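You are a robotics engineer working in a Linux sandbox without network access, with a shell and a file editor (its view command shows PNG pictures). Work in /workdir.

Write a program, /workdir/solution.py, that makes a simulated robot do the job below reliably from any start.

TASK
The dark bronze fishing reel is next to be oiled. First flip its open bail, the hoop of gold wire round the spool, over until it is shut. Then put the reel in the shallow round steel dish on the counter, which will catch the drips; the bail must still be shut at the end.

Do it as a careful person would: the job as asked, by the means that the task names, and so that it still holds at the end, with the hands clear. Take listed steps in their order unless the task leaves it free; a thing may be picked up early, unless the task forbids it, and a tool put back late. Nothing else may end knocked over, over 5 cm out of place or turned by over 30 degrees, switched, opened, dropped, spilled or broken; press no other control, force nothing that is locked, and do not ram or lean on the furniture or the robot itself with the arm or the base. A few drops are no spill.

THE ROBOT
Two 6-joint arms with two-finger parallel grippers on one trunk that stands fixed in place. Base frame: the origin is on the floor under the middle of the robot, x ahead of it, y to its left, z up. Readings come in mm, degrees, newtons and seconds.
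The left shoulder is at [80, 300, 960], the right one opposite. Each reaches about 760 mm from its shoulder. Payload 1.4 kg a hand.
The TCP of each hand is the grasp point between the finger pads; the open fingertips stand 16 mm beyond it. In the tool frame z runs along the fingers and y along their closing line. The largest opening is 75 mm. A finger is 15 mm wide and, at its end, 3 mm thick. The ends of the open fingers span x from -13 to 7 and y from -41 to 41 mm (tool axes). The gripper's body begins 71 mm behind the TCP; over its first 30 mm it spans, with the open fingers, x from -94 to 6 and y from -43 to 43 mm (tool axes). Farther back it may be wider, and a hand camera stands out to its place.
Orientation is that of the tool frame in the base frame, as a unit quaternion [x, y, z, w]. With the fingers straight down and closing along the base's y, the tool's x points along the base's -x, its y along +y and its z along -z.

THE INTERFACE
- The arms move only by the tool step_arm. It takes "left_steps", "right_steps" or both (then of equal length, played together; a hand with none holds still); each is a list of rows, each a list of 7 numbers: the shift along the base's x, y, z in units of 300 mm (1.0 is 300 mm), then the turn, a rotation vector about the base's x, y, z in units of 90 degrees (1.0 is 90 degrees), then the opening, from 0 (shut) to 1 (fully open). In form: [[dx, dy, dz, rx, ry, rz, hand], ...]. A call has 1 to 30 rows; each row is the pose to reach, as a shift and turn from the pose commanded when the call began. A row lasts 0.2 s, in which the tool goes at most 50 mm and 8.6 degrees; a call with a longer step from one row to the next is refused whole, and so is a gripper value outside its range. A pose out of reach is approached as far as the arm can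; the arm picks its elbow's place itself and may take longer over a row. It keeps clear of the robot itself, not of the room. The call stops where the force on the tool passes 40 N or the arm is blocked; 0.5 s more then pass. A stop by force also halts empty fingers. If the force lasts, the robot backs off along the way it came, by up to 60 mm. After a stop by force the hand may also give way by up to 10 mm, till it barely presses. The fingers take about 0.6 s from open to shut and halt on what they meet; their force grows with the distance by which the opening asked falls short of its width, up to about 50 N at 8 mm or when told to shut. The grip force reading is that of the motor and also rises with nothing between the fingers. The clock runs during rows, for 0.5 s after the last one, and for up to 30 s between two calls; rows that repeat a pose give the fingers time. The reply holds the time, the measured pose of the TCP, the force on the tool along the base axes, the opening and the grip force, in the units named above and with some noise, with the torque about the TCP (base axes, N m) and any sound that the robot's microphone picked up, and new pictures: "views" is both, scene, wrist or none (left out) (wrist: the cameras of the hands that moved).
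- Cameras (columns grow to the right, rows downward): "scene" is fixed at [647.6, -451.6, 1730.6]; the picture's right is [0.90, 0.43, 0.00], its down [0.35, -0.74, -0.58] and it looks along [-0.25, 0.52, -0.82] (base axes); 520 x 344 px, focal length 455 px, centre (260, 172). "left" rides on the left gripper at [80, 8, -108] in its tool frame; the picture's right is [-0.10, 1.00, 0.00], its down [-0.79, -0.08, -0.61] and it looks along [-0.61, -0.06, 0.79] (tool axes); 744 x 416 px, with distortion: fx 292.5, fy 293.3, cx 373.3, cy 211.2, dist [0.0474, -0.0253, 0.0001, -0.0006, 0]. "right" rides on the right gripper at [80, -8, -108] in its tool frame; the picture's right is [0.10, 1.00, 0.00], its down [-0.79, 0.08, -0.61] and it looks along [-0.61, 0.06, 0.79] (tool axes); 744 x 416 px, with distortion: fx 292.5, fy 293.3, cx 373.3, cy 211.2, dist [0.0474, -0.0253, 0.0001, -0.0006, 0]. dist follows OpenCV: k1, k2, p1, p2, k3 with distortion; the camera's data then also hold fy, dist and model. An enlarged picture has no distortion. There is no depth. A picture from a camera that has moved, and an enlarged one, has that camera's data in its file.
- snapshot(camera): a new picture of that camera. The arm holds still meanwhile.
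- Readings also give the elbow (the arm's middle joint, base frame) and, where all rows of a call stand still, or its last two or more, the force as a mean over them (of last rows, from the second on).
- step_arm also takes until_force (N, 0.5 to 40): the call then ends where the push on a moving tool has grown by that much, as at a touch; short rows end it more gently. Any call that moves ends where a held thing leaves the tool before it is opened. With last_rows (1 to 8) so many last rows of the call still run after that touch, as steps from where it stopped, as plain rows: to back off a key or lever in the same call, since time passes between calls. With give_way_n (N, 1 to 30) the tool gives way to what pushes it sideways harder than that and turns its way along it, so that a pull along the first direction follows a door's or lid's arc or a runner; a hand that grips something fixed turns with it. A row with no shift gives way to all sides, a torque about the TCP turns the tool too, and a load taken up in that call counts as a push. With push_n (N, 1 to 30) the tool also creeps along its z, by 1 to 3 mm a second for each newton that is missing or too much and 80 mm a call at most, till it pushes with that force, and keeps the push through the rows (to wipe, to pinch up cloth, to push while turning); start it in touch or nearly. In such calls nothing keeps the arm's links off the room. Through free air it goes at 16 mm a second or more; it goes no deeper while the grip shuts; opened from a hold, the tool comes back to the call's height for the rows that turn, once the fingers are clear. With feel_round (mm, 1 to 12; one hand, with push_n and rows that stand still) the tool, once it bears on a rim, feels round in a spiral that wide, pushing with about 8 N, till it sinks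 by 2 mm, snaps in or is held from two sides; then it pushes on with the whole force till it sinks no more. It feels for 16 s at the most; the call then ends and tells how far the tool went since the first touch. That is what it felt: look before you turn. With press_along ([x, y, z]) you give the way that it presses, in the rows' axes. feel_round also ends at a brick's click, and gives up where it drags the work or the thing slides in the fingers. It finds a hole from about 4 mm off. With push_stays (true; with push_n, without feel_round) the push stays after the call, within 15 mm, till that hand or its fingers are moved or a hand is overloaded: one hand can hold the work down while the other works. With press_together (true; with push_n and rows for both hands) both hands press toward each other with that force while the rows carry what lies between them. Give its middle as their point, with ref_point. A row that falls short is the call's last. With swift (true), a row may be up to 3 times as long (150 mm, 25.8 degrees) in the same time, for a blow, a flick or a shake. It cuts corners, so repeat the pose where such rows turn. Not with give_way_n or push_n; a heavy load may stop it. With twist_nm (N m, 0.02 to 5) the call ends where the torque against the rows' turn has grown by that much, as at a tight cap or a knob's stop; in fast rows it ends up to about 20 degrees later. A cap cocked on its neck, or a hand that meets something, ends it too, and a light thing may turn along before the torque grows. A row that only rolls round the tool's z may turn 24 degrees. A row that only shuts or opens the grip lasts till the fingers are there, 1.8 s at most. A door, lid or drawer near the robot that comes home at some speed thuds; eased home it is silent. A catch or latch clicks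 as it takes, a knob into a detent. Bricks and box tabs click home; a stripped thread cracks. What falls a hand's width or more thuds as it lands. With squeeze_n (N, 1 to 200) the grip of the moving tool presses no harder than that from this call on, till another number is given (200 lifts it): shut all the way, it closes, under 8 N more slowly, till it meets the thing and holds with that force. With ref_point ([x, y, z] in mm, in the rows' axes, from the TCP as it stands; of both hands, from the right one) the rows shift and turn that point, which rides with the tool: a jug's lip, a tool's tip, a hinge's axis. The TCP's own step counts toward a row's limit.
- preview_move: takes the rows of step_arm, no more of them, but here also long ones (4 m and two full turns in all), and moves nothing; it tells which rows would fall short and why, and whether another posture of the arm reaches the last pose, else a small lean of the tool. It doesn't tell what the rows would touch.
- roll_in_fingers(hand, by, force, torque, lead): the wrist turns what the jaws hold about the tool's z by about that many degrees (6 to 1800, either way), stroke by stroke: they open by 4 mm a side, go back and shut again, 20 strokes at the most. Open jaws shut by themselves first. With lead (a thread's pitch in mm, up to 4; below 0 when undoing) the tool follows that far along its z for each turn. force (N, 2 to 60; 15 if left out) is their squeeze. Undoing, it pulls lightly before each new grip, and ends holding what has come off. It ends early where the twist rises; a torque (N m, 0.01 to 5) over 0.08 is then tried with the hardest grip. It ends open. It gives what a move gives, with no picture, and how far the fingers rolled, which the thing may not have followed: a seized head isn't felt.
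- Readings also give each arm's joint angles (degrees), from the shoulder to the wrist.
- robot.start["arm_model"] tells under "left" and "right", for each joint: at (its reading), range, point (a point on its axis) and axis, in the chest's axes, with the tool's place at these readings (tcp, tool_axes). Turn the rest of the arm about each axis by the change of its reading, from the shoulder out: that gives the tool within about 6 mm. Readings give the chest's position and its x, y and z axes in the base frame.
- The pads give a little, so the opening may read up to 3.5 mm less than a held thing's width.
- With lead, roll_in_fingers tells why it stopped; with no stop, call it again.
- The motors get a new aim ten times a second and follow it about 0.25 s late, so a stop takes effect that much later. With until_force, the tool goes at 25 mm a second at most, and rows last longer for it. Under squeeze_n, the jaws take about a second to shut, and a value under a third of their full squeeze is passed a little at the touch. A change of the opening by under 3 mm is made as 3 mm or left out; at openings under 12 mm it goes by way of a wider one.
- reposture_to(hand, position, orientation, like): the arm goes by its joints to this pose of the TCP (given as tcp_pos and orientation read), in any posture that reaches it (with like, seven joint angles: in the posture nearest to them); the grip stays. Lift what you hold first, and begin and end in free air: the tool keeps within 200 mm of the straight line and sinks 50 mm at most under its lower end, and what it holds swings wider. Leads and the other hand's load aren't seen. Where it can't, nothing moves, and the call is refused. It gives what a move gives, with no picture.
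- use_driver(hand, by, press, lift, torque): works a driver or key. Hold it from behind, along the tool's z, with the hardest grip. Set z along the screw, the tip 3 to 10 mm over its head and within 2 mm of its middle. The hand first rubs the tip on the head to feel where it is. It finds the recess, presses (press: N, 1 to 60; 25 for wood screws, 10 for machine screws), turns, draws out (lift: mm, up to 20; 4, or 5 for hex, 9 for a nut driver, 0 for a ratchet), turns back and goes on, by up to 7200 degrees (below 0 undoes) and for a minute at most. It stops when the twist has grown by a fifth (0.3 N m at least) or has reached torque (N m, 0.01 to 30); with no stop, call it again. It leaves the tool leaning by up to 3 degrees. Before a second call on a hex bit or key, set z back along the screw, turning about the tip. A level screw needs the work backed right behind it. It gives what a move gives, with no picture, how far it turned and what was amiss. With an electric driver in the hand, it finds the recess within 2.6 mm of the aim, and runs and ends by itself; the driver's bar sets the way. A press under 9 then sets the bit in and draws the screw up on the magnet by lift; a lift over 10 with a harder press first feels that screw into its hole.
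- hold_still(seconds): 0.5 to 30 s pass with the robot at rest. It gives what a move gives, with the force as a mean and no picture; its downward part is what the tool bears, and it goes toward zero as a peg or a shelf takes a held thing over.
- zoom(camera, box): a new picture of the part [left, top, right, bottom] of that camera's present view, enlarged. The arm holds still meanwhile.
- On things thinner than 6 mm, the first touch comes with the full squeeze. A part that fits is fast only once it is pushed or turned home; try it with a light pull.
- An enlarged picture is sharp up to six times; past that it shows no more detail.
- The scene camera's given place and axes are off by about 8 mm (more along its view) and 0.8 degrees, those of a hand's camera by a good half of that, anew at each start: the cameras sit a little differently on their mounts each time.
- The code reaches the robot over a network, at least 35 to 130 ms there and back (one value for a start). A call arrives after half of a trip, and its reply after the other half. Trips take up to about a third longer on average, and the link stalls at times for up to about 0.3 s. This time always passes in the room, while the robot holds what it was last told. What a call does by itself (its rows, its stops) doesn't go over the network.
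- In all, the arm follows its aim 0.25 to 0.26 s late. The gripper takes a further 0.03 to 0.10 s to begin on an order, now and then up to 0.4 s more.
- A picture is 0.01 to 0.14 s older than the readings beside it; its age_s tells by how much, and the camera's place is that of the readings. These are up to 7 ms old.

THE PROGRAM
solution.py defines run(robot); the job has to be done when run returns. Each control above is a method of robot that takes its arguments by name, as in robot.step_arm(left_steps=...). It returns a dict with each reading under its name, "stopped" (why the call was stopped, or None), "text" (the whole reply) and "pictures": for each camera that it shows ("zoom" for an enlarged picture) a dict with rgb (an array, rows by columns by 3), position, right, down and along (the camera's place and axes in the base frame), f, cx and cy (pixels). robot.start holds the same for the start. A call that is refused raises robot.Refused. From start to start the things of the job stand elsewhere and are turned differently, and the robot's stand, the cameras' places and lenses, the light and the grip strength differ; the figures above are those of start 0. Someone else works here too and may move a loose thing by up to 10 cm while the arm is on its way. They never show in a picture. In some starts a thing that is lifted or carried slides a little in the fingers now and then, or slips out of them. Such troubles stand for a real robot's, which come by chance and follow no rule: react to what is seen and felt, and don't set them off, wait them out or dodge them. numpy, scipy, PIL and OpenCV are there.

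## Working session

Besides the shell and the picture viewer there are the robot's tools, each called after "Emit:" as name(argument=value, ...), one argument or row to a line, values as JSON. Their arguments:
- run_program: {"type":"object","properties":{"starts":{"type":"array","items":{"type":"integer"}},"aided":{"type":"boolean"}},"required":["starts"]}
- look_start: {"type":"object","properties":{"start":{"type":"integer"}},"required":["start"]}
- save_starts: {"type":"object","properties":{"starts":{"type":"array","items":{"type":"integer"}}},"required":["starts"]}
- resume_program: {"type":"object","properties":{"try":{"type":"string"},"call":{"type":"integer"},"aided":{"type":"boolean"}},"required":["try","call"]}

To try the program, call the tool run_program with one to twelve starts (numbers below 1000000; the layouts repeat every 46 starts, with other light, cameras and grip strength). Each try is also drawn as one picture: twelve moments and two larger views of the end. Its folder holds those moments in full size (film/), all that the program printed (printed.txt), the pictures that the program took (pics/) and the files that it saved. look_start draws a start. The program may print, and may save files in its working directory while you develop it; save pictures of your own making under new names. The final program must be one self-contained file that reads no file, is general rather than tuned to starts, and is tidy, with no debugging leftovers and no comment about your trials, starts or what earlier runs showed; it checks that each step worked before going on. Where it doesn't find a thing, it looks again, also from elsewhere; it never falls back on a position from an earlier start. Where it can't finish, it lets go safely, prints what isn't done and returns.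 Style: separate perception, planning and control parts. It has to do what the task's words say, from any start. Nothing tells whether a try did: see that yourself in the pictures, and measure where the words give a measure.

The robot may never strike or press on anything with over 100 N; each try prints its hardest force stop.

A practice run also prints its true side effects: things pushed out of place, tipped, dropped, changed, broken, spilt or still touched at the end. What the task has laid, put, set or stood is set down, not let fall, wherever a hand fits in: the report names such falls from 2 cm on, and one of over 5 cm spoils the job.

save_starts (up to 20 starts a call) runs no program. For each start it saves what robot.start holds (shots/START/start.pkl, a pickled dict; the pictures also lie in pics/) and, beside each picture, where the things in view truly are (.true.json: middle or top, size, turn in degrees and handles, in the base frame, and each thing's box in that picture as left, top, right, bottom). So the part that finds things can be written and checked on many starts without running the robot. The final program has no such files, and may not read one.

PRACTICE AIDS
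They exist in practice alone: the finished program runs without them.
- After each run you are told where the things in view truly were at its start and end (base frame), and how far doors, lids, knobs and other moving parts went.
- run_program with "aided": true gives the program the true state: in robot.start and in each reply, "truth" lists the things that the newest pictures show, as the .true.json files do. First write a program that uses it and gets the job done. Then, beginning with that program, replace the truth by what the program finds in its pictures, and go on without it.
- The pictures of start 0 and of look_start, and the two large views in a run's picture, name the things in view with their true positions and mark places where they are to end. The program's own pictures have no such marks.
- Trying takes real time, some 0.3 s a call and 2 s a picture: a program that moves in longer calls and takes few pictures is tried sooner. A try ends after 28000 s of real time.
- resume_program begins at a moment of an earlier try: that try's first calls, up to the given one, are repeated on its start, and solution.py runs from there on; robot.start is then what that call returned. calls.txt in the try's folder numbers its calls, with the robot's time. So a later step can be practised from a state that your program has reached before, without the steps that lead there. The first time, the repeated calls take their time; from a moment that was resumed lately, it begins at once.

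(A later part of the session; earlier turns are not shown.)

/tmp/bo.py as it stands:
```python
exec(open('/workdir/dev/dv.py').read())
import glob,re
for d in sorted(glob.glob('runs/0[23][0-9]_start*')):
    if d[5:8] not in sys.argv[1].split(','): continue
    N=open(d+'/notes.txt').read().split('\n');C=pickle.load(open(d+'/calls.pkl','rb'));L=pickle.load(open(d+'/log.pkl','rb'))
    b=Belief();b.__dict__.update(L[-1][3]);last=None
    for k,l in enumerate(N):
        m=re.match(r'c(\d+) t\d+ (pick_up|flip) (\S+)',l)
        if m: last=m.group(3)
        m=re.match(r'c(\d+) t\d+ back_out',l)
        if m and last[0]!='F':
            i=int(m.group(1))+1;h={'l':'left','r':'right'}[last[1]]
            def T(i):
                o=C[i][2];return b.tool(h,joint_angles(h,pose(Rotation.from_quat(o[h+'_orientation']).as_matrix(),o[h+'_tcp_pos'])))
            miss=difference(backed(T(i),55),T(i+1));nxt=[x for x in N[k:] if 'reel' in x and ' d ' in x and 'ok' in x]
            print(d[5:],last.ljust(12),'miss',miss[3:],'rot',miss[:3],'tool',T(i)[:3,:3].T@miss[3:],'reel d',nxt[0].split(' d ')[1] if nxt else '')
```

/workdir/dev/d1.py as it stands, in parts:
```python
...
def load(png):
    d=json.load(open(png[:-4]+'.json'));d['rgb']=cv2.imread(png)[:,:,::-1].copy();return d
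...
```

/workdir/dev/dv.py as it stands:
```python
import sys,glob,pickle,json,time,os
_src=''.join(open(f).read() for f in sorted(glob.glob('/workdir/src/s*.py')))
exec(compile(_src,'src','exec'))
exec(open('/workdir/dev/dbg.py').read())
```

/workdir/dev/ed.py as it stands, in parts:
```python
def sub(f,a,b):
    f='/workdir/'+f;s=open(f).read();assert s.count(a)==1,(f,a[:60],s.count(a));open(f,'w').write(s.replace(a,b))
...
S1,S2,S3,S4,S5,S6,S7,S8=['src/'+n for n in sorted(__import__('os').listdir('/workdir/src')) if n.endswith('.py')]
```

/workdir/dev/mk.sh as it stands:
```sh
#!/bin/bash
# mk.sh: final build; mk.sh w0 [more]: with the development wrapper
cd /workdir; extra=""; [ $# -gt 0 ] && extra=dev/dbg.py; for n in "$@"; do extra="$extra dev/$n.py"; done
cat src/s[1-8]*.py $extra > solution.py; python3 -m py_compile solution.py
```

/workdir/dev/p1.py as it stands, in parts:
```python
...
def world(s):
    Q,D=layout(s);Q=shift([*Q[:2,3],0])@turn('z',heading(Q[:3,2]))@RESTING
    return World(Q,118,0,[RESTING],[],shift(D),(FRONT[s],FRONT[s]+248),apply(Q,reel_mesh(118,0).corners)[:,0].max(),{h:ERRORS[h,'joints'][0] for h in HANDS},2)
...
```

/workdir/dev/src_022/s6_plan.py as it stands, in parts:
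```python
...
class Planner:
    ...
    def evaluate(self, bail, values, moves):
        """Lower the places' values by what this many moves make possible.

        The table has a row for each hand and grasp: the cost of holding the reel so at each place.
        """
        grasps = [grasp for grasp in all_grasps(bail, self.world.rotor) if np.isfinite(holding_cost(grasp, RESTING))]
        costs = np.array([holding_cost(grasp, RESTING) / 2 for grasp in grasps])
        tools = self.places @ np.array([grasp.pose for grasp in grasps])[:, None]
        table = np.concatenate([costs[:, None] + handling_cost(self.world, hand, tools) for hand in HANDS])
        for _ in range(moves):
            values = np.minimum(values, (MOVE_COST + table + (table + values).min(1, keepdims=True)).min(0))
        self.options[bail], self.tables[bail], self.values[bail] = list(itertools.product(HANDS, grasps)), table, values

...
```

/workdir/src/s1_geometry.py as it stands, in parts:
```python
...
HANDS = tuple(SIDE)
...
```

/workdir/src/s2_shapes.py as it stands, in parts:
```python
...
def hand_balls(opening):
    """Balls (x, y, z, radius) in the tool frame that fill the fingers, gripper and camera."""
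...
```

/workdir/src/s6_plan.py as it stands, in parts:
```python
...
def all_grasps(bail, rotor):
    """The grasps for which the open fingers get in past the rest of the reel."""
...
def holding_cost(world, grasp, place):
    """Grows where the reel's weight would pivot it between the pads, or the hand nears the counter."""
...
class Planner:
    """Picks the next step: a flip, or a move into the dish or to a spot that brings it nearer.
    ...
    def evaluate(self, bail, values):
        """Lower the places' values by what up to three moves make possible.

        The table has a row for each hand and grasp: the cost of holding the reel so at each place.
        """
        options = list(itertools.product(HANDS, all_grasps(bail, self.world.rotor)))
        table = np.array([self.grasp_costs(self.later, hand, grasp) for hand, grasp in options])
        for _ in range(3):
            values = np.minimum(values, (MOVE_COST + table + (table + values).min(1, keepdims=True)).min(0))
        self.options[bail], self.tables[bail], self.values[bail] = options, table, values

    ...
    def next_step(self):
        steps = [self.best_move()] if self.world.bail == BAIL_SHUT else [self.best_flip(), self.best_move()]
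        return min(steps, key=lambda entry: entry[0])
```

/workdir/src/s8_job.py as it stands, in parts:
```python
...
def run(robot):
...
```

```bash
cd /workdir; python3 - <<'E'
exec(open('dev/ed.py').read())
sub(S6,'''        options = list(itertools.product(HANDS, all_grasps(bail, self.world.rotor)))
''','''        grasps = [grasp for grasp in all_grasps(bail, self.world.rotor)
                  if any(np.isfinite(holding_cost(self.later, grasp, way)) for way in self.world.attitudes)]
        options = list(itertools.product(HANDS, grasps))
''')
sub(S6,"for way in self.world.attitudes)]","for lie in self.world.attitudes)]")
sub(S6,"holding_cost(self.later, grasp, way)","holding_cost(self.later, grasp, lie)")
E
cat > /tmp/pf.py <<'E'
exec(open('/workdir/dev/p1.py').read().split("if __name__")[0])
import cProfile,pstats
w=world(12);Planner(w,0).next_step()
cProfile.run('Planner(w,0).next_step()','/tmp/o.prof');pstats.Stats('/tmp/o.prof').sort_stats('cumtime').print_stats(14)
E
OMP_NUM_THREADS=1 python3 /tmp/pf.py | tail -22 | cut -c1-130; sed -n '/^def apply/,/^$/p;/^def norm/,/^$/p' src/s1_geometry.py; python3 -c "
exec(open('/workdir/dev/dv.py').read());print(len(hand_balls(75)))"
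```

```text
         610555 function calls in 8.154 seconds

   Ordered by: cumulative time
   List reduced from 199 to 14 due to restriction <14>

   ncalls  tottime  percall  cumtime  percall filename:lineno(function)
        1    0.000    0.000    8.154    8.154 {built-in method builtins.exec}
        1    0.000    0.000    8.153    8.153 <string>:1(<module>)
        1    0.000    0.000    6.898    6.898 src:1307(__init__)
        2    0.012    0.006    5.518    2.759 src:1334(evaluate)
      375    0.112    0.000    5.429    0.014 src:1321(grasp_costs)
      781    0.014    0.000    3.532    0.005 src:1146(room_beside_dish)
      406    0.017    0.000    3.480    0.009 src:1151(crowding)
      749    0.217    0.000    3.117    0.004 src:1286(handling_cost)
      815    1.302    0.002    2.560    0.003 src:1022(gap_to_dish)
     2285    1.020    0.000    1.860    0.001 src:160(joint_angles)
     5398    0.032    0.000    1.455    0.000 src:24(norm)
     3903    1.265    0.000    1.335    0.000 src:61(apply)
        1    0.029    0.029    1.262    1.262 src:1347(flip_costs)


def norm(v):
    return np.linalg.norm(v, axis=-1)

def apply(T, points):
    """The points (a list, or a single one) as seen from outside the frames T."""
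    points = np.asarray(points, float)
    moved = np.atleast_2d(points) @ np.swapaxes(T[..., :3, :3], -1, -2) + T[..., None, :3, 3]
    return moved if points.ndim > 1 else moved[..., 0, :]

134
```

```bash
cd /workdir; awk 'length>115' src/*.py; dev/mk.sh w0; (OMP_NUM_THREADS=1 nohup python3 dev/p3.py "range(46)" "range(1)" m > /tmp/mc_m.txt 2>&1 &)
```

```text
(no output)
```

Emit:
run_program(
  starts=[303,307,309,312,313,314,315,316,317,318],
)

```text
start 303: the program ran to its end; ended at 396 s after 193 calls; force stops 0; side effects: none; picture: runs/031_start303/film.png
truly, at the start (base frame, mm): bronze reel bail middle [696.0, 130.0, 987.0], turned to 118.0 degrees (shut 0.0, open 118.0); bronze reel middle [709.0, 202.0, 949.0], turned 124.0 degrees; parts dish middle [676.0, -205.0, 911.0], turned -126.0 degrees; bronze reel rotor middle [686.0, 170.0, 960.0], turned to -1.7 degrees (shut 0.0, open 360.0); bronze reel spool middle [698.0, 160.0, 980.0], turned 124.0 degrees
truly, at the end (base frame, mm): bronze reel bail middle [654.0, -198.0, 1006.0], turned to -0.0 degrees (shut 0.0, open 118.0); bronze reel middle [691.0, -218.0, 951.0], turned 42.0 degrees; parts dish middle [675.0, -204.0, 911.0], turned -126.0 degrees
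truly, parts that move: bronze reel bail turns from 0 (shut) to 118 (open) degrees: 118 at the start, -0 to 118 on the way, -0 at the end; bronze reel rotor turns from 0 (shut) to 360 (open) degrees: -1.7 at the start, -2 to 23.7 on the way, 23.2 at the end; small silver reel rotor turns from 0 (shut) to 360 (open) degrees: -0 at the start, -0 to -0 on the way, -0 at the end; small silver reel bail turns from 0 (shut) to 118 (open) degrees: -0 at the start, -0 to -0 on the way, -0 at the end; small silver reel crank turns from 0 (shut) to 360 (open) degrees: -0 at the start, -0 to -0 on the way, -0 at the end; small silver reel grip turns from 0 (shut) to 360 (open) degrees: 0 at the start, 0 to 0 on the way, 0 at the end; bronze reel anti-reverse switch turns from -22 (shut) to 22 (open) degrees: -22 at the start, -22 to -22 on the way, -22 at the end; bronze reel crank turns from 0 (shut) to 360 (open) degrees: -0.3 at the start, -0.4 to 4.5 on the way, 4.5 at the end
Done: the bail is shut and the reel lies in the dish.
Tl(179,17) Sr(-125,25) Sl(-116,20) Fr(-14,15) Lr(-59,34) calls 193 t 395 cpu 147 fails 2

start 307: the program ran to its end; ended at 186 s after 74 calls; force stops 0; side effects: none; picture: runs/031_start307/film.png
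truly, at the start (base frame, mm): bronze reel bail middle [645.0, 44.0, 987.0], turned to 118.0 degrees (shut 0.0, open 118.0); bronze reel middle [572.0, 49.0, 949.0], turned -140.0 degrees; parts dish middle [576.0, -201.0, 911.0], turned 21.0 degrees; bronze reel drag knob middle [625.0, 58.0, 1002.0], turned -140.0 degrees; bronze reel spool middle [615.0, 43.0, 980.0], turned -140.0 degrees; bronze reel rotor middle [606.0, 29.0, 960.0], turned to -1.4 degrees (shut 0.0, open 360.0); bronze reel anti-reverse switch middle [613.0, -2.0, 944.0], turned to -22.0 degrees (shut -22.0, open 22.0)
truly, at the end (base frame, mm): bronze reel bail middle [593.0, -176.0, 1003.0], turned to -0.0 degrees (shut 0.0, open 118.0); bronze reel middle [549.0, -208.0, 951.0], turned -79.0 degrees; parts dish middle [576.0, -201.0, 911.0], turned 21.0 degrees; bronze reel drag knob middle [561.0, -155.0, 1003.0], turned -79.0 degrees; bronze reel spool middle [571.0, -172.0, 982.0], turned -79.0 degrees; bronze reel rotor middle [581.0, -186.0, 963.0], turned to -3.4 degrees (shut 0.0, open 360.0)
truly, parts that move: bronze reel bail turns from 0 (shut) to 118 (open) degrees: 118 at the start, -0 to 118 on the way, -0 at the end; bronze reel rotor turns from 0 (shut) to 360 (open) degrees: -1.4 at the start, -3.5 to -1.4 on the way, -3.4 at the end; bronze reel anti-reverse switch turns from -22 (shut) to 22 (open) degrees: -22 at the start, -22 to -22 on the way, -22 at the end; small silver reel rotor turns from 0 (shut) to 360 (open) degrees: -0 at the start, -0 to -0 on the way, -0 at the end; small silver reel bail turns from 0 (shut) to 118 (open) degrees: -0 at the start, -0 to -0 on the way, -0 at the end; small silver reel crank turns from 0 (shut) to 360 (open) degrees: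 -0 at the start, -0 to -0 on the way, -0 at the end; small silver reel grip turns from 0 (shut) to 360 (open) degrees: 0 at the start, 0 to 0 on the way, 0 at the end; bronze reel crank turns from 0 (shut) to 360 (open) degrees: -0.3 at the start, -0.7 to -0.3 on the way, -0.6 at the end
Done: the bail is shut and the reel lies in the dish.
Fl(58,4) Ll(61,15) calls 74 t 184 cpu 80 fails 0

start 309: the program ran to its end; ended at 254 s after 116 calls; force stops 0; side effects: none; picture: runs/031_start309/film.png
truly, at the start (base frame, mm): bronze reel bail middle [504.0, 52.0, 986.0], turned to 118.0 degrees (shut 0.0, open 118.0); bronze reel middle [568.0, 86.0, 949.0], turned 73.0 degrees; parts dish middle [486.0, -120.0, 911.0], turned 33.0 degrees; bronze reel anti-reverse switch middle [506.0, 108.0, 944.0], turned to -22.0 degrees (shut -22.0, open 22.0); bronze reel rotor middle [529.0, 85.0, 960.0], turned to -2.8 degrees (shut 0.0, open 360.0); bronze reel spool middle [529.0, 69.0, 980.0], turned 73.0 degrees; bronze reel drag knob middle [528.0, 50.0, 1002.0], turned 73.0 degrees; bronze reel crank middle [521.0, 63.0, 917.0], turned to -0.5 degrees (shut 0.0, open 360.0); bronze reel grip middle [505.0, 11.0, 917.0], turned to 1.9 degrees (shut 0.0, open 360.0)
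truly, at the end (base frame, mm): bronze reel bail middle [460.0, -131.0, 1005.0], turned to -0.0 degrees (shut 0.0, open 118.0); bronze reel middle [511.0, -125.0, 951.0], turned 72.0 degrees; parts dish middle [486.0, -120.0, 911.0], turned 33.0 degrees; bronze reel drag knob middle [475.0, -166.0, 1003.0], turned 72.0 degrees; bronze reel spool middle [473.0, -146.0, 982.0], turned 72.0 degrees; bronze reel grip middle [448.0, -201.0, 917.0], turned to 8.9 degrees (shut 0.0, open 360.0); bronze reel rotor middle [472.0, -129.0, 963.0], turned to 4.9 degrees (shut 0.0, open 360.0); bronze reel crank middle [462.0, -148.0, 920.0], turned to 1.0 degrees (shut 0.0, open 360.0); bronze reel anti-reverse switch middle [448.0, -106.0, 950.0], turned to -22.0 degrees (shut -22.0, open 22.0)
truly, parts that move: bronze reel bail turns from 0 (shut) to 118 (open) degrees: 118 at the start, -0 to 118 on the way, -0 at the end; bronze reel anti-reverse switch turns from -22 (shut) to 22 (open) degrees: -22 at the start, -22 to -22 on the way, -22 at the end; bronze reel rotor turns from 0 (shut) to 360 (open) degrees: -2.8 at the start, -3.5 to 4.9 on the way, 4.9 at the end; bronze reel crank turns from 0 (shut) to 360 (open) degrees: -0.5 at the start, -0.7 to 1 on the way, 1 at the end; bronze reel grip turns from 0 (shut) to 360 (open) degrees: 1.9 at the start, 1.9 to 8.9 on the way, 8.9 at the end; small silver reel rotor turns from 0 (shut) to 360 (open) degrees: -0 at the start, -0 to -0 on the way, -0 at the end; small silver reel crank turns from 0 (shut) to 360 (open) degrees: -0 at the start, -0 to -0 on the way, -0 at the end; small silver reel grip turns from 0 (shut) to 360 (open) degrees: 0 at the start, 0 to 0 on the way, 0 at the end
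Done: the bail is shut and the reel lies in the dish.
Fr(-14,17) Lr(-64,40) calls 116 t 254 cpu 115 fails 16

start 312: the program ran to its end; ended at 310 s after 121 calls; force stops 0; side effects: none; picture: runs/031_start312/film.png
truly, at the start (base frame, mm): bronze reel bail middle [581.0, 71.0, 987.0], turned to 118.0 degrees (shut 0.0, open 118.0); bronze reel middle [518.0, 35.0, 949.0], turned -105.0 degrees; parts dish middle [501.0, -190.0, 911.0], turned 12.0 degrees; bronze reel grip middle [578.0, 113.0, 917.0], turned to 1.9 degrees (shut 0.0, open 360.0); bronze reel crank middle [564.0, 59.0, 917.0], turned to -0.3 degrees (shut 0.0, open 360.0); bronze reel drag knob middle [556.0, 72.0, 1002.0], turned -105.0 degrees; bronze reel spool middle [557.0, 54.0, 980.0], turned -105.0 degrees; bronze reel rotor middle [557.0, 38.0, 960.0], turned to -1.7 degrees (shut 0.0, open 360.0)
truly, at the end (base frame, mm): bronze reel bail middle [528.0, -183.0, 1003.0], turned to -0.0 degrees (shut 0.0, open 118.0); bronze reel middle [474.0, -188.0, 951.0], turned -110.0 degrees; parts dish middle [501.0, -190.0, 911.0], turned 12.0 degrees; bronze reel spool middle [512.0, -169.0, 982.0], turned -110.0 degrees; bronze reel rotor middle [513.0, -186.0, 963.0], turned to -3.5 degrees (shut 0.0, open 360.0)
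truly, parts that move: bronze reel bail turns from 0 (shut) to 118 (open) degrees: 118 at the start, -0 to 118 on the way, -0 at the end; bronze reel grip turns from 0 (shut) to 360 (open) degrees: 1.9 at the start, 1.9 to 5 on the way, 4.6 at the end; bronze reel crank turns from 0 (shut) to 360 (open) degrees: -0.3 at the start, -0.7 to -0.3 on the way, -0.7 at the end; bronze reel rotor turns from 0 (shut) to 360 (open) degrees: -1.7 at the start, -3.5 to -1.7 on the way, -3.5 at the end; small silver reel rotor turns from 0 (shut) to 360 (open) degrees: -0 at the start, -0 to -0 on the way, -0 at the end; small silver reel crank turns from 0 (shut) to 360 (open) degrees: -0 at the start, -0 to -0 on the way, -0 at the end; small silver reel bail turns from 0 (shut) to 118 (open) degrees: -0 at the start, -0 to -0 on the way, -0 at the end; small silver reel grip turns from 0 (shut) to 360 (open) degrees: 0 at the start, 0 to 0 on the way, 0 at the end
Done: the bail is shut and the reel lies in the dish.
Fl(28,5) Ll(61,37) calls 121 t 310 cpu 133 fails 10

start 313: the program ran to its end; ended at 243 s after 107 calls; force stops 0; side effects: none; picture: runs/031_start313/film.png
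truly, at the start (base frame, mm): bronze reel bail middle [658.0, 128.0, 987.0], turned to 118.0 degrees (shut 0.0, open 118.0); bronze reel middle [680.0, 197.0, 949.0], turned 117.0 degrees; parts dish middle [701.0, -225.0, 911.0], turned 155.0 degrees; bronze reel rotor middle [653.0, 169.0, 960.0], turned to -1.7 degrees (shut 0.0, open 360.0); bronze reel spool middle [664.0, 157.0, 980.0], turned 117.0 degrees; bronze reel drag knob middle [677.0, 144.0, 1002.0], turned 117.0 degrees
truly, at the end (base frame, mm): bronze reel bail middle [665.0, -219.0, 1003.0], turned to -0.0 degrees (shut 0.0, open 118.0); bronze reel middle [715.0, -240.0, 951.0], turned 42.0 degrees; parts dish middle [700.0, -225.0, 911.0], turned 156.0 degrees
truly, parts that move: bronze reel bail turns from 0 (shut) to 118 (open) degrees: 118 at the start, -0 to 118 on the way, -0 at the end; bronze reel rotor turns from 0 (shut) to 360 (open) degrees: -1.7 at the start, -3.5 to -1.6 on the way, -3.3 at the end; small silver reel rotor turns from 0 (shut) to 360 (open) degrees: -0 at the start, -0 to -0 on the way, -0 at the end; small silver reel bail turns from 0 (shut) to 118 (open) degrees: -0 at the start, -0 to -0 on the way, -0 at the end; small silver reel crank turns from 0 (shut) to 360 (open) degrees: -0 at the start, -0 to -0 on the way, -0 at the end; small silver reel grip turns from 0 (shut) to 360 (open) degrees: 0 at the start, 0 to 0 on the way, 0 at the end; bronze reel anti-reverse switch turns from -22 (shut) to 22 (open) degrees: -22 at the start, -22 to -22 on the way, -22 at the end; bronze reel crank turns from 0 (shut) to 360 (open) degrees: -0.3 at the start, -0.7 to -0.3 on the way, -0.6 at the end
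Done: the bail is shut and the reel lies in the dish.
Tl(-164,15) Fr(-50,1) Lr(-64,40) calls 107 t 242 cpu 98 fails 1

start 314: the program ran to its end; ended at 165 s after 71 calls; force stops 0; side effects: none; picture: runs/031_start314/film.png
truly, at the start (base frame, mm): bronze reel bail middle [545.0, -40.0, 987.0], turned to 118.0 degrees (shut 0.0, open 118.0); bronze reel middle [611.0, -11.0, 949.0], turned 68.0 degrees; parts dish middle [480.0, -188.0, 911.0], turned -116.0 degrees; bronze reel anti-reverse switch middle [551.0, 15.0, 944.0], turned to -22.0 degrees (shut -22.0, open 22.0); bronze reel rotor middle [572.0, -9.0, 960.0], turned to -1.8 degrees (shut 0.0, open 360.0); bronze reel spool middle [570.0, -25.0, 980.0], turned 68.0 degrees; bronze reel drag knob middle [569.0, -44.0, 1002.0], turned 68.0 degrees; bronze reel crank middle [562.0, -30.0, 917.0], turned to -0.3 degrees (shut 0.0, open 360.0)
truly, at the end (base frame, mm): bronze reel bail middle [449.0, -194.0, 1003.0], turned to -0.0 degrees (shut 0.0, open 118.0); bronze reel middle [504.0, -198.0, 951.0], turned 60.0 degrees; parts dish middle [481.0, -188.0, 911.0], turned -116.0 degrees; bronze reel drag knob middle [460.0, -231.0, 1003.0], turned 60.0 degrees; bronze reel spool middle [463.0, -211.0, 982.0], turned 60.0 degrees; bronze reel grip middle [428.0, -261.0, 917.0], turned to 2.4 degrees (shut 0.0, open 360.0); bronze reel rotor middle [465.0, -194.0, 963.0], turned to -3.5 degrees (shut 0.0, open 360.0); bronze reel anti-reverse switch middle [446.0, -167.0, 950.0], turned to -22.0 degrees (shut -22.0, open 22.0); bronze reel crank middle [452.0, -211.0, 920.0], turned to -0.7 degrees (shut 0.0, open 360.0)
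truly, parts that move: bronze reel bail turns from 0 (shut) to 118 (open) degrees: 118 at the start, -0 to 118 on the way, -0 at the end; bronze reel anti-reverse switch turns from -22 (shut) to 22 (open) degrees: -22 at the start, -22 to -22 on the way, -22 at the end; bronze reel rotor turns from 0 (shut) to 360 (open) degrees: -1.8 at the start, -3.5 to -1.8 on the way, -3.5 at the end; bronze reel crank turns from 0 (shut) to 360 (open) degrees: -0.3 at the start, -0.7 to -0.3 on the way, -0.7 at the end; bronze reel grip turns from 0 (shut) to 360 (open) degrees: 1.9 at the start, 1.9 to 2.4 on the way, 2.4 at the end; large silver reel bail turns from 0 (shut) to 118 (open) degrees: -0 at the start, -0 to -0 on the way, -0 at the end; medium silver reel rotor turns from 0 (shut) to 360 (open) degrees: -0 at the start, -0 to -0 on the way, -0 at the end; medium silver reel crank turns from 0 (shut) to 360 (open) degrees: -0 at the start, -0 to -0 on the way, -0 at the end
Done: the bail is shut and the reel lies in the dish.
Fr(-14,17) Lr(-64,40) calls 71 t 163 cpu 72 fails 0

start 315: the program ran to its end; ended at 183 s after 86 calls; force stops 0; side effects: none; picture: runs/031_start315/film.png
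truly, at the start (base frame, mm): bronze reel bail middle [542.0, 157.0, 986.0], turned to 118.0 degrees (shut 0.0, open 118.0); bronze reel middle [512.0, 91.0, 949.0], turned -70.0 degrees; parts dish middle [481.0, -72.0, 911.0], turned -91.0 degrees; bronze reel grip middle [516.0, 189.0, 917.0], turned to 1.9 degrees (shut 0.0, open 360.0); bronze reel drag knob middle [522.0, 144.0, 1002.0], turned -70.0 degrees; bronze reel spool middle [533.0, 129.0, 980.0], turned -70.0 degrees; bronze reel crank middle [536.0, 138.0, 917.0], turned to -0.5 degrees (shut 0.0, open 360.0); bronze reel rotor middle [542.0, 116.0, 960.0], turned to -2.8 degrees (shut 0.0, open 360.0)
truly, at the end (base frame, mm): bronze reel bail middle [494.0, -46.0, 1003.0], turned to -0.0 degrees (shut 0.0, open 118.0); bronze reel middle [450.0, -79.0, 951.0], turned -79.0 degrees; parts dish middle [481.0, -72.0, 911.0], turned -91.0 degrees
truly, parts that move: bronze reel bail turns from 0 (shut) to 118 (open) degrees: 118 at the start, -0 to 118 on the way, -0 at the end; bronze reel grip turns from 0 (shut) to 360 (open) degrees: 1.9 at the start, 1.5 to 1.9 on the way, 1.7 at the end; bronze reel crank turns from 0 (shut) to 360 (open) degrees: -0.5 at the start, -0.7 to -0.5 on the way, -0.7 at the end; bronze reel rotor turns from 0 (shut) to 360 (open) degrees: -2.8 at the start, -3.5 to -2.8 on the way, -3.5 at the end; small silver reel rotor turns from 0 (shut) to 360 (open) degrees: -0 at the start, -0 to -0 on the way, -0 at the end; small silver reel bail turns from 0 (shut) to 118 (open) degrees: -0 at the start, -0 to -0 on the way, -0 at the end; small silver reel crank turns from 0 (shut) to 360 (open) degrees: -0 at the start, -0 to -0 on the way, -0 at the end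; small silver reel grip turns from 0 (shut) to 360 (open) degrees: 0 at the start, 0 to 0 on the way, 0 at the end
Done: the bail is shut and the reel lies in the dish.
Fl(-2,13) Ll(23,49) calls 86 t 182 cpu 79 fails 8

start 316: the program ran to its end; ended at 297 s after 122 calls; force stops 0; side effects: none; picture: runs/031_start316/film.png
truly, at the start (base frame, mm): bronze reel bail middle [377.0, 117.0, 987.0], turned to 118.0 degrees (shut 0.0, open 118.0); bronze reel middle [445.0, 91.0, 949.0], turned 23.0 degrees; parts dish middle [565.0, -145.0, 911.0], turned 174.0 degrees; bronze reel anti-reverse switch middle [421.0, 151.0, 944.0], turned to -22.0 degrees (shut -22.0, open 22.0); bronze reel spool middle [406.0, 109.0, 980.0], turned 23.0 degrees; bronze reel drag knob middle [392.0, 97.0, 1002.0], turned 23.0 degrees; bronze reel rotor middle [419.0, 119.0, 960.0], turned to -1.7 degrees (shut 0.0, open 360.0); bronze reel crank middle [397.0, 111.0, 917.0], turned to -0.3 degrees (shut 0.0, open 360.0); bronze reel grip middle [347.0, 89.0, 917.0], turned to 1.9 degrees (shut 0.0, open 360.0)
truly, at the end (base frame, mm): bronze reel bail middle [541.0, -124.0, 1003.0], turned to -0.0 degrees (shut 0.0, open 118.0); bronze reel middle [565.0, -173.0, 951.0], turned 2.0 degrees; parts dish middle [565.0, -145.0, 911.0], turned 174.0 degrees; bronze reel drag knob middle [515.0, -152.0, 1003.0], turned 2.0 degrees; bronze reel spool middle [533.0, -144.0, 982.0], turned 2.0 degrees; bronze reel grip middle [473.0, -140.0, 917.0], turned to 2.9 degrees (shut 0.0, open 360.0)
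truly, parts that move: bronze reel bail turns from 0 (shut) to 118 (open) degrees: 118 at the start, -0 to 118 on the way, -0 at the end; bronze reel anti-reverse switch turns from -22 (shut) to 22 (open) degrees: -22 at the start, -22 to -22 on the way, -22 at the end; bronze reel rotor turns from 0 (shut) to 360 (open) degrees: -1.7 at the start, -3.5 to -1.7 on the way, -3.5 at the end; bronze reel crank turns from 0 (shut) to 360 (open) degrees: -0.3 at the start, -0.7 to -0.3 on the way, -0.7 at the end; bronze reel grip turns from 0 (shut) to 360 (open) degrees: 1.9 at the start, 1.9 to 2.9 on the way, 2.9 at the end; small silver reel rotor turns from 0 (shut) to 360 (open) degrees: -0 at the start, -0 to -0 on the way, -0 at the end; small silver reel crank turns from 0 (shut) to 360 (open) degrees: -0 at the start, -0 to -0 on the way, -0 at the end; medium silver reel rotor turns from 0 (shut) to 360 (open) degrees: -0 at the start, -0 to -0 on the way, -0 at the end
Done: the bail is shut and the reel lies in the dish.
Fr(-2,13) Lr(-21,46) calls 122 t 297 cpu 140 fails 15

start 317: the program ran to its end; ended at 284 s after 126 calls; force stops 0; side effects: none; picture: runs/031_start317/film.png
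truly, at the start (base frame, mm): bronze reel bail middle [527.0, 173.0, 987.0], turned to 118.0 degrees (shut 0.0, open 118.0); bronze reel middle [464.0, 211.0, 949.0], turned -166.0 degrees; parts dish middle [505.0, -103.0, 911.0], turned -103.0 degrees; bronze reel rotor middle [486.0, 178.0, 960.0], turned to -1.8 degrees (shut 0.0, open 360.0); bronze reel spool middle [500.0, 186.0, 980.0], turned -166.0 degrees; bronze reel grip middle [562.0, 195.0, 917.0], turned to 1.9 degrees (shut 0.0, open 360.0)
truly, at the end (base frame, mm): bronze reel bail middle [532.0, -112.0, 1004.0], turned to -0.0 degrees (shut 0.0, open 118.0); bronze reel middle [488.0, -82.0, 951.0], turned -149.0 degrees; parts dish middle [506.0, -104.0, 911.0], turned -103.0 degrees; bronze reel rotor middle [520.0, -105.0, 963.0], turned to 0.6 degrees (shut 0.0, open 360.0); bronze reel spool middle [530.0, -91.0, 982.0], turned -149.0 degrees
truly, parts that move: bronze reel bail turns from 0 (shut) to 118 (open) degrees: 118 at the start, -0 to 118 on the way, -0 at the end; bronze reel rotor turns from 0 (shut) to 360 (open) degrees: -1.8 at the start, -3.7 to 0.6 on the way, 0.6 at the end; bronze reel grip turns from 0 (shut) to 360 (open) degrees: 1.9 at the start, 1.9 to 13.4 on the way, 10.3 at the end; small silver reel rotor turns from 0 (shut) to 360 (open) degrees: -0 at the start, -0 to -0 on the way, -0 at the end; small silver reel crank turns from 0 (shut) to 360 (open) degrees: -0 at the start, -0 to -0 on the way, -0 at the end; small silver reel grip turns from 0 (shut) to 360 (open) degrees: 0 at the start, 0 to 0 on the way, 0 at the end; bronze reel anti-reverse switch turns from -22 (shut) to 22 (open) degrees: -22 at the start, -22 to -22 on the way, -22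 at the end; bronze reel crank turns from 0 (shut) to 360 (open) degrees: -0.3 at the start, -0.7 to 0.1 on the way, 0.1 at the end
Done: the bail is shut and the reel lies in the dish.
Fl(86,14) Ll(81,33) calls 126 t 284 cpu 127 fails 19

start 318: the program ran to its end; ended at 180 s after 75 calls; force stops 0; side effects: none; picture: runs/031_start318/film.png
truly, at the start (base frame, mm): bronze reel bail middle [555.0, 240.0, 986.0], turned to 118.0 degrees (shut 0.0, open 118.0); bronze reel middle [556.0, 167.0, 949.0], turned -45.0 degrees; parts dish middle [724.0, -81.0, 911.0], turned 95.0 degrees; bronze reel spool middle [559.0, 210.0, 980.0], turned -45.0 degrees; bronze reel rotor middle [573.0, 202.0, 960.0], turned to -2.8 degrees (shut 0.0, open 360.0)
truly, at the end (base frame, mm): bronze reel bail middle [707.0, -58.0, 1003.0], turned to -0.0 degrees (shut 0.0, open 118.0); bronze reel middle [713.0, -112.0, 951.0], turned -20.0 degrees; parts dish middle [724.0, -81.0, 911.0], turned 95.0 degrees
truly, parts that move: bronze reel bail turns from 0 (shut) to 118 (open) degrees: 118 at the start, -0 to 118 on the way, -0 at the end; bronze reel rotor turns from 0 (shut) to 360 (open) degrees: -2.8 at the start, -3.5 to -2.8 on the way, -3.5 at the end; bronze reel grip turns from 0 (shut) to 360 (open) degrees: 1.6 at the start, 1.6 to 3.1 on the way, 3.1 at the end; bronze reel crank turns from 0 (shut) to 360 (open) degrees: -0.5 at the start, -0.7 to -0.5 on the way, -0.7 at the end; small silver reel rotor turns from 0 (shut) to 360 (open) degrees: -0 at the start, -0 to -0 on the way, -0 at the end; small silver reel crank turns from 0 (shut) to 360 (open) degrees: -0 at the start, -0 to -0 on the way, -0 at the end;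 large silver reel bail turns from 0 (shut) to 118 (open) degrees: -0 at the start, -0 to -0 on the way, -0 at the end; large silver reel rotor turns from 0 (shut) to 360 (open) degrees: 0 at the start, 0 to 0 on the way, 0 at the end
Done: the bail is shut and the reel lies in the dish.
Fl(0,13) Lr(61,15) calls 75 t 179 cpu 82 fails 0
```

```bash
cd /workdir; cat /tmp/mc_m.txt; for s in 312 315 316 317; do echo == $s $(python3 -c "import json;print(json.load(open('runs/031_start$s/pics/000_scene.json'))['position'])"); grep -B1 -A1 FAIL runs/031_start$s/notes.txt | grep -v '^--' | cut -c1-52 | head -22; done
```

```text
OK  22: 728,94,-37 r0  Tl(-164,15 s7.5)>667,197,-61 Sl(-97,25 s6.2)>672,5,-125 Fr(-27,5) Lr(-64,18 s8.3)
OK  27: 647,222,-38 r0  Tl(179,17 s5.0)>645,251,-42 Sl(-97,25 s4.9)>651,3,-122 Fr(-27,5) Lr(-71,24 s7.8)
46 of 46 steps 2.4130434782608696 setbacks 0
== 312 [78.9, 589.9, 1555.6]
c14 t46 find scene dish
   #2 c16 scene dish 0.15 632 FAIL  d [0. 0. 0. 0. 0
c18 t53 find left dish
c46 t136 set_grip (('left', 75.0), array([ 282.1,  4
   #9 c48 scene reel 0.00 0 FAIL  d [0. 0. 0. 0. 0. 
c48 t138 find scene reel
   #11 c49 scene reel 0.00 0 FAIL  d [0. 0. 0. 0. 0.
   #12 c53 left reel 0.58 342 ok  d [-0.   0.   0.4 
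   #13 c56 scene dish 0.00 0 FAIL  d [0. 0. 0. 0. 0.
c56 t165 find scene dish
   #14 c57 scene dish 0.00 0 FAIL  d [0. 0. 0. 0. 0.
   #15 c59 scene dish 0.17 644 FAIL  d [0. 0. 0. 0. 
   #16 c62 left dish 0.53 579 ok  d [-0.   0.   0.  
c103 t248 survey 
   #25 c106 scene reel 0.00 0 FAIL  d [0. 0. 0. 0. 0
c106 t255 find scene reel
   #27 c107 scene reel 0.00 0 FAIL  d [0. 0. 0. 0. 0
   #30 c111 left reel 0.51 1199 ok bail 0 0 d [-1.1 
   #31 c114 scene dish 0.00 0 FAIL  d [0. 0. 0. 0. 0
c114 t297 find scene dish
   #32 c115 scene dish 0.00 0 FAIL  d [0. 0. 0. 0. 0
   #33 c119 left dish 0.53 322 ok  d [-0.   0.1 -0. 
== 315 [55.9, 368.7, 1759.2]
   #11 c51 left reel 0.69 1014 ok bail 0 0 d [ 0.1  
   #12 c54 left dish 0.24 221 FAIL  d [0. 0. 0. 0. 0
   #13 c55 scene dish 0.00 0 FAIL  d [0. 0. 0. 0. 0.
c55 t142 find left dish
   #14 c56 left dish 0.39 214 FAIL  d [0. 0. 0. 0. 0
   #15 c58 left dish 0.24 392 FAIL  d [0. 0. 0. 0. 0
   #16 c59 scene dish 0.00 0 FAIL  d [0. 0. 0. 0. 0.
c59 t142 find scene dish
   #17 c60 scene dish 0.00 0 FAIL  d [0. 0. 0. 0. 0.
   #18 c62 scene dish 0.12 708 FAIL  d [0. 0. 0. 0. 
   #19 c63 scene dish 0.18 709 FAIL  d [0. 0. 0. 0. 
   #20 c66 right right 0.86 223 ok  d  
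== 316 [48.1, -600.9, 1696.9]
c14 t45 find scene dish
   #2 c16 scene dish 0.20 681 FAIL  d [0. 0. 0. 0. 0
c18 t52 find left dish
c43 t128 set_grip (('right', 75.0), array([ 283.2, -
   #10 c45 scene reel 0.00 0 FAIL  d [0. 0. 0. 0. 0.
c45 t130 find scene reel
   #12 c46 scene reel 0.00 0 FAIL  d [0. 0. 0. 0. 0.
   #14 c48 scene reel 0.11 1292 FAIL  d [0. 0. 0. 0.
   #15 c51 left reel 0.64 1050 ok bail 0 0 d [-0.2 -
   #16 c54 scene dish 0.10 282 FAIL  d [0. 0. 0. 0. 
c54 t155 find scene dish
   #17 c55 scene dish 0.14 297 FAIL  d [0. 0. 0. 0. 
   #18 c57 scene dish 0.23 598 FAIL  d [0. 0. 0. 0. 
   #19 c58 scene dish 0.18 677 FAIL  d [0. 0. 0. 0. 
   #20 c61 left dish 0.56 580 ok  d [ 0.   0.1 -0.  
c100 t231 survey 
   #28 c104 scene reel 0.20 487 FAIL  d [0. 0. 0. 0.
c104 t241 find scene reel
   #30 c105 scene reel 0.19 435 FAIL  d [0. 0. 0. 0.
   #32 c107 scene reel 0.11 1289 FAIL  d [0. 0. 0. 0
   #34 c108 scene reel 0.15 962 FAIL  d [0. 0. 0. 0.
   #36 c111 left reel 0.64 943 ok bail 0 0 d [-0.8 -
== 317 [20.3, -630.3, 1645.1]
c14 t45 find scene dish
   #2 c16 scene dish 0.22 668 FAIL  d [0. 0. 0. 0. 0
c18 t52 find left dish
c42 t117 set_grip (('left', 75.0), array([ 282.5,  4
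   #8 c44 scene reel 0.00 0 FAIL  d [0. 0. 0. 0. 0. 
c44 t119 find scene reel
   #10 c45 scene reel 0.00 0 FAIL  d [0. 0. 0. 0. 0.
   #11 c49 left reel 0.69 1106 ok bail 0 0 d [-0.1  
   #12 c52 scene dish 0.00 0 FAIL  d [0. 0. 0. 0. 0.
c52 t149 find scene dish
   #13 c53 scene dish 0.00 0 FAIL  d [0. 0. 0. 0. 0.
   #14 c55 scene dish 0.22 665 FAIL  d [0. 0. 0. 0. 
   #15 c58 left dish 0.56 630 ok  d [ 0.   0.1 -0.  
   #19 c77 left reel 0.67 985 ok bail 0 0 d [-0.1 -0
   #20 c80 left dish 0.40 76 FAIL  d [0. 0. 0. 0. 0.
   #21 c81 scene dish 0.00 0 FAIL  d [0. 0. 0. 0. 0.
c81 t195 find left dish
   #22 c82 left dish 0.19 427 FAIL  d [0. 0. 0. 0. 0
   #23 c84 left dish 0.17 507 FAIL  d [0. 0. 0. 0. 0
   #24 c85 scene dish 0.00 0 FAIL  d [0. 0. 0. 0. 0.
c85 t195 find scene dish
   #25 c86 scene dish 0.00 0 FAIL  d [0. 0. 0. 0. 0.
```

```bash
cd /workdir; OMP_NUM_THREADS=1 python3 /tmp/bo.py 031 | cut -c1-70; diff <(cat src/s[1-8]*.py dev/dbg.py dev/w0.py) solution.py && echo same
```

```text
031_start303 Tl(179,17)   miss [-1.2 -1.3 -2. ] rot [-0.1  0.3 -0.1] t
031_start303 Sr(-125,25)  miss [-0.8 -1.1 -5. ] rot [-0.4  0.4  0.2] t
031_start303 Sl(-116,20)  miss [-0.6 -0.  -2.5] rot [0.1 0.7 0.3] tool
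031_start303 Lr(-59,34)   miss [ 0.6  0.2 -0.8] rot [ 0.1 -0.1 -0.1] t
031_start307 Ll(61,15)    miss [-0.4 -0.3 -2.8] rot [ 0.2  0.2 -0.2] t
031_start309 Lr(-64,40)   miss [ 0.6 -0.   0.1] rot [-0.2  0.  -0. ] t
031_start312 Ll(61,37)    miss [ 2.1 -1.4  0.7] rot [-0.3 -0.1 -0.3] t
031_start313 Tl(-164,15)  miss [-2.4  1.2 -3.5] rot [-0.2  0.6  0.1] t
031_start313 Lr(-64,40)   miss [ 0.2 -0.3 -0.1] rot [-0. -0.  0.] tool
031_start314 Lr(-64,40)   miss [-0. -0. -0.] rot [ 0.1  0.1 -0.3] tool
031_start315 Ll(23,49)    miss [-0.9 -0.4 -1.8] rot [ 0.2  0.2 -0. ] t
031_start316 Lr(-21,46)   miss [0.4 1.8 0.6] rot [ 0.1 -0.2  0.3] tool
031_start317 Ll(81,33)    miss [ 1. -0.  0.] rot [-0.2 -0.5  0.3] tool
031_start318 Lr(61,15)    miss [ 0.2 -0.  -3.5] rot [0.1 0.4 0.1] tool
same
```

```bash
cd /workdir; ls; wc -l src/*.py solution.py; cat dev/mk.sh; ls runs | tail -20
```

```text
__pycache__
dev
pics
runs
shots
solution.py
src
start0
viz
   175 src/s1_geometry.py
   223 src/s2_shapes.py
   221 src/s3_vision.py
   117 src/s4_belief.py
   238 src/s5_eyes.py
   457 src/s6_plan.py
   121 src/s7_control.py
   320 src/s8_job.py
  1965 solution.py
  3837 total
#!/bin/bash
# mk.sh: final build; mk.sh w0 [more]: with the development wrapper
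cd /workdir; extra=""; [ $# -gt 0 ] && extra=dev/dbg.py; for n in "$@"; do extra="$extra dev/$n.py"; done
cat src/s[1-8]*.py $extra > solution.py; python3 -m py_compile solution.py
030_start302
030_start303
030_start304
030_start305
030_start306
030_start307
030_start308
030_start309
030_start310
030_start311
031_start303
031_start307
031_start309
031_start312
031_start313
031_start314
031_start315
031_start316
031_start317
031_start318
```

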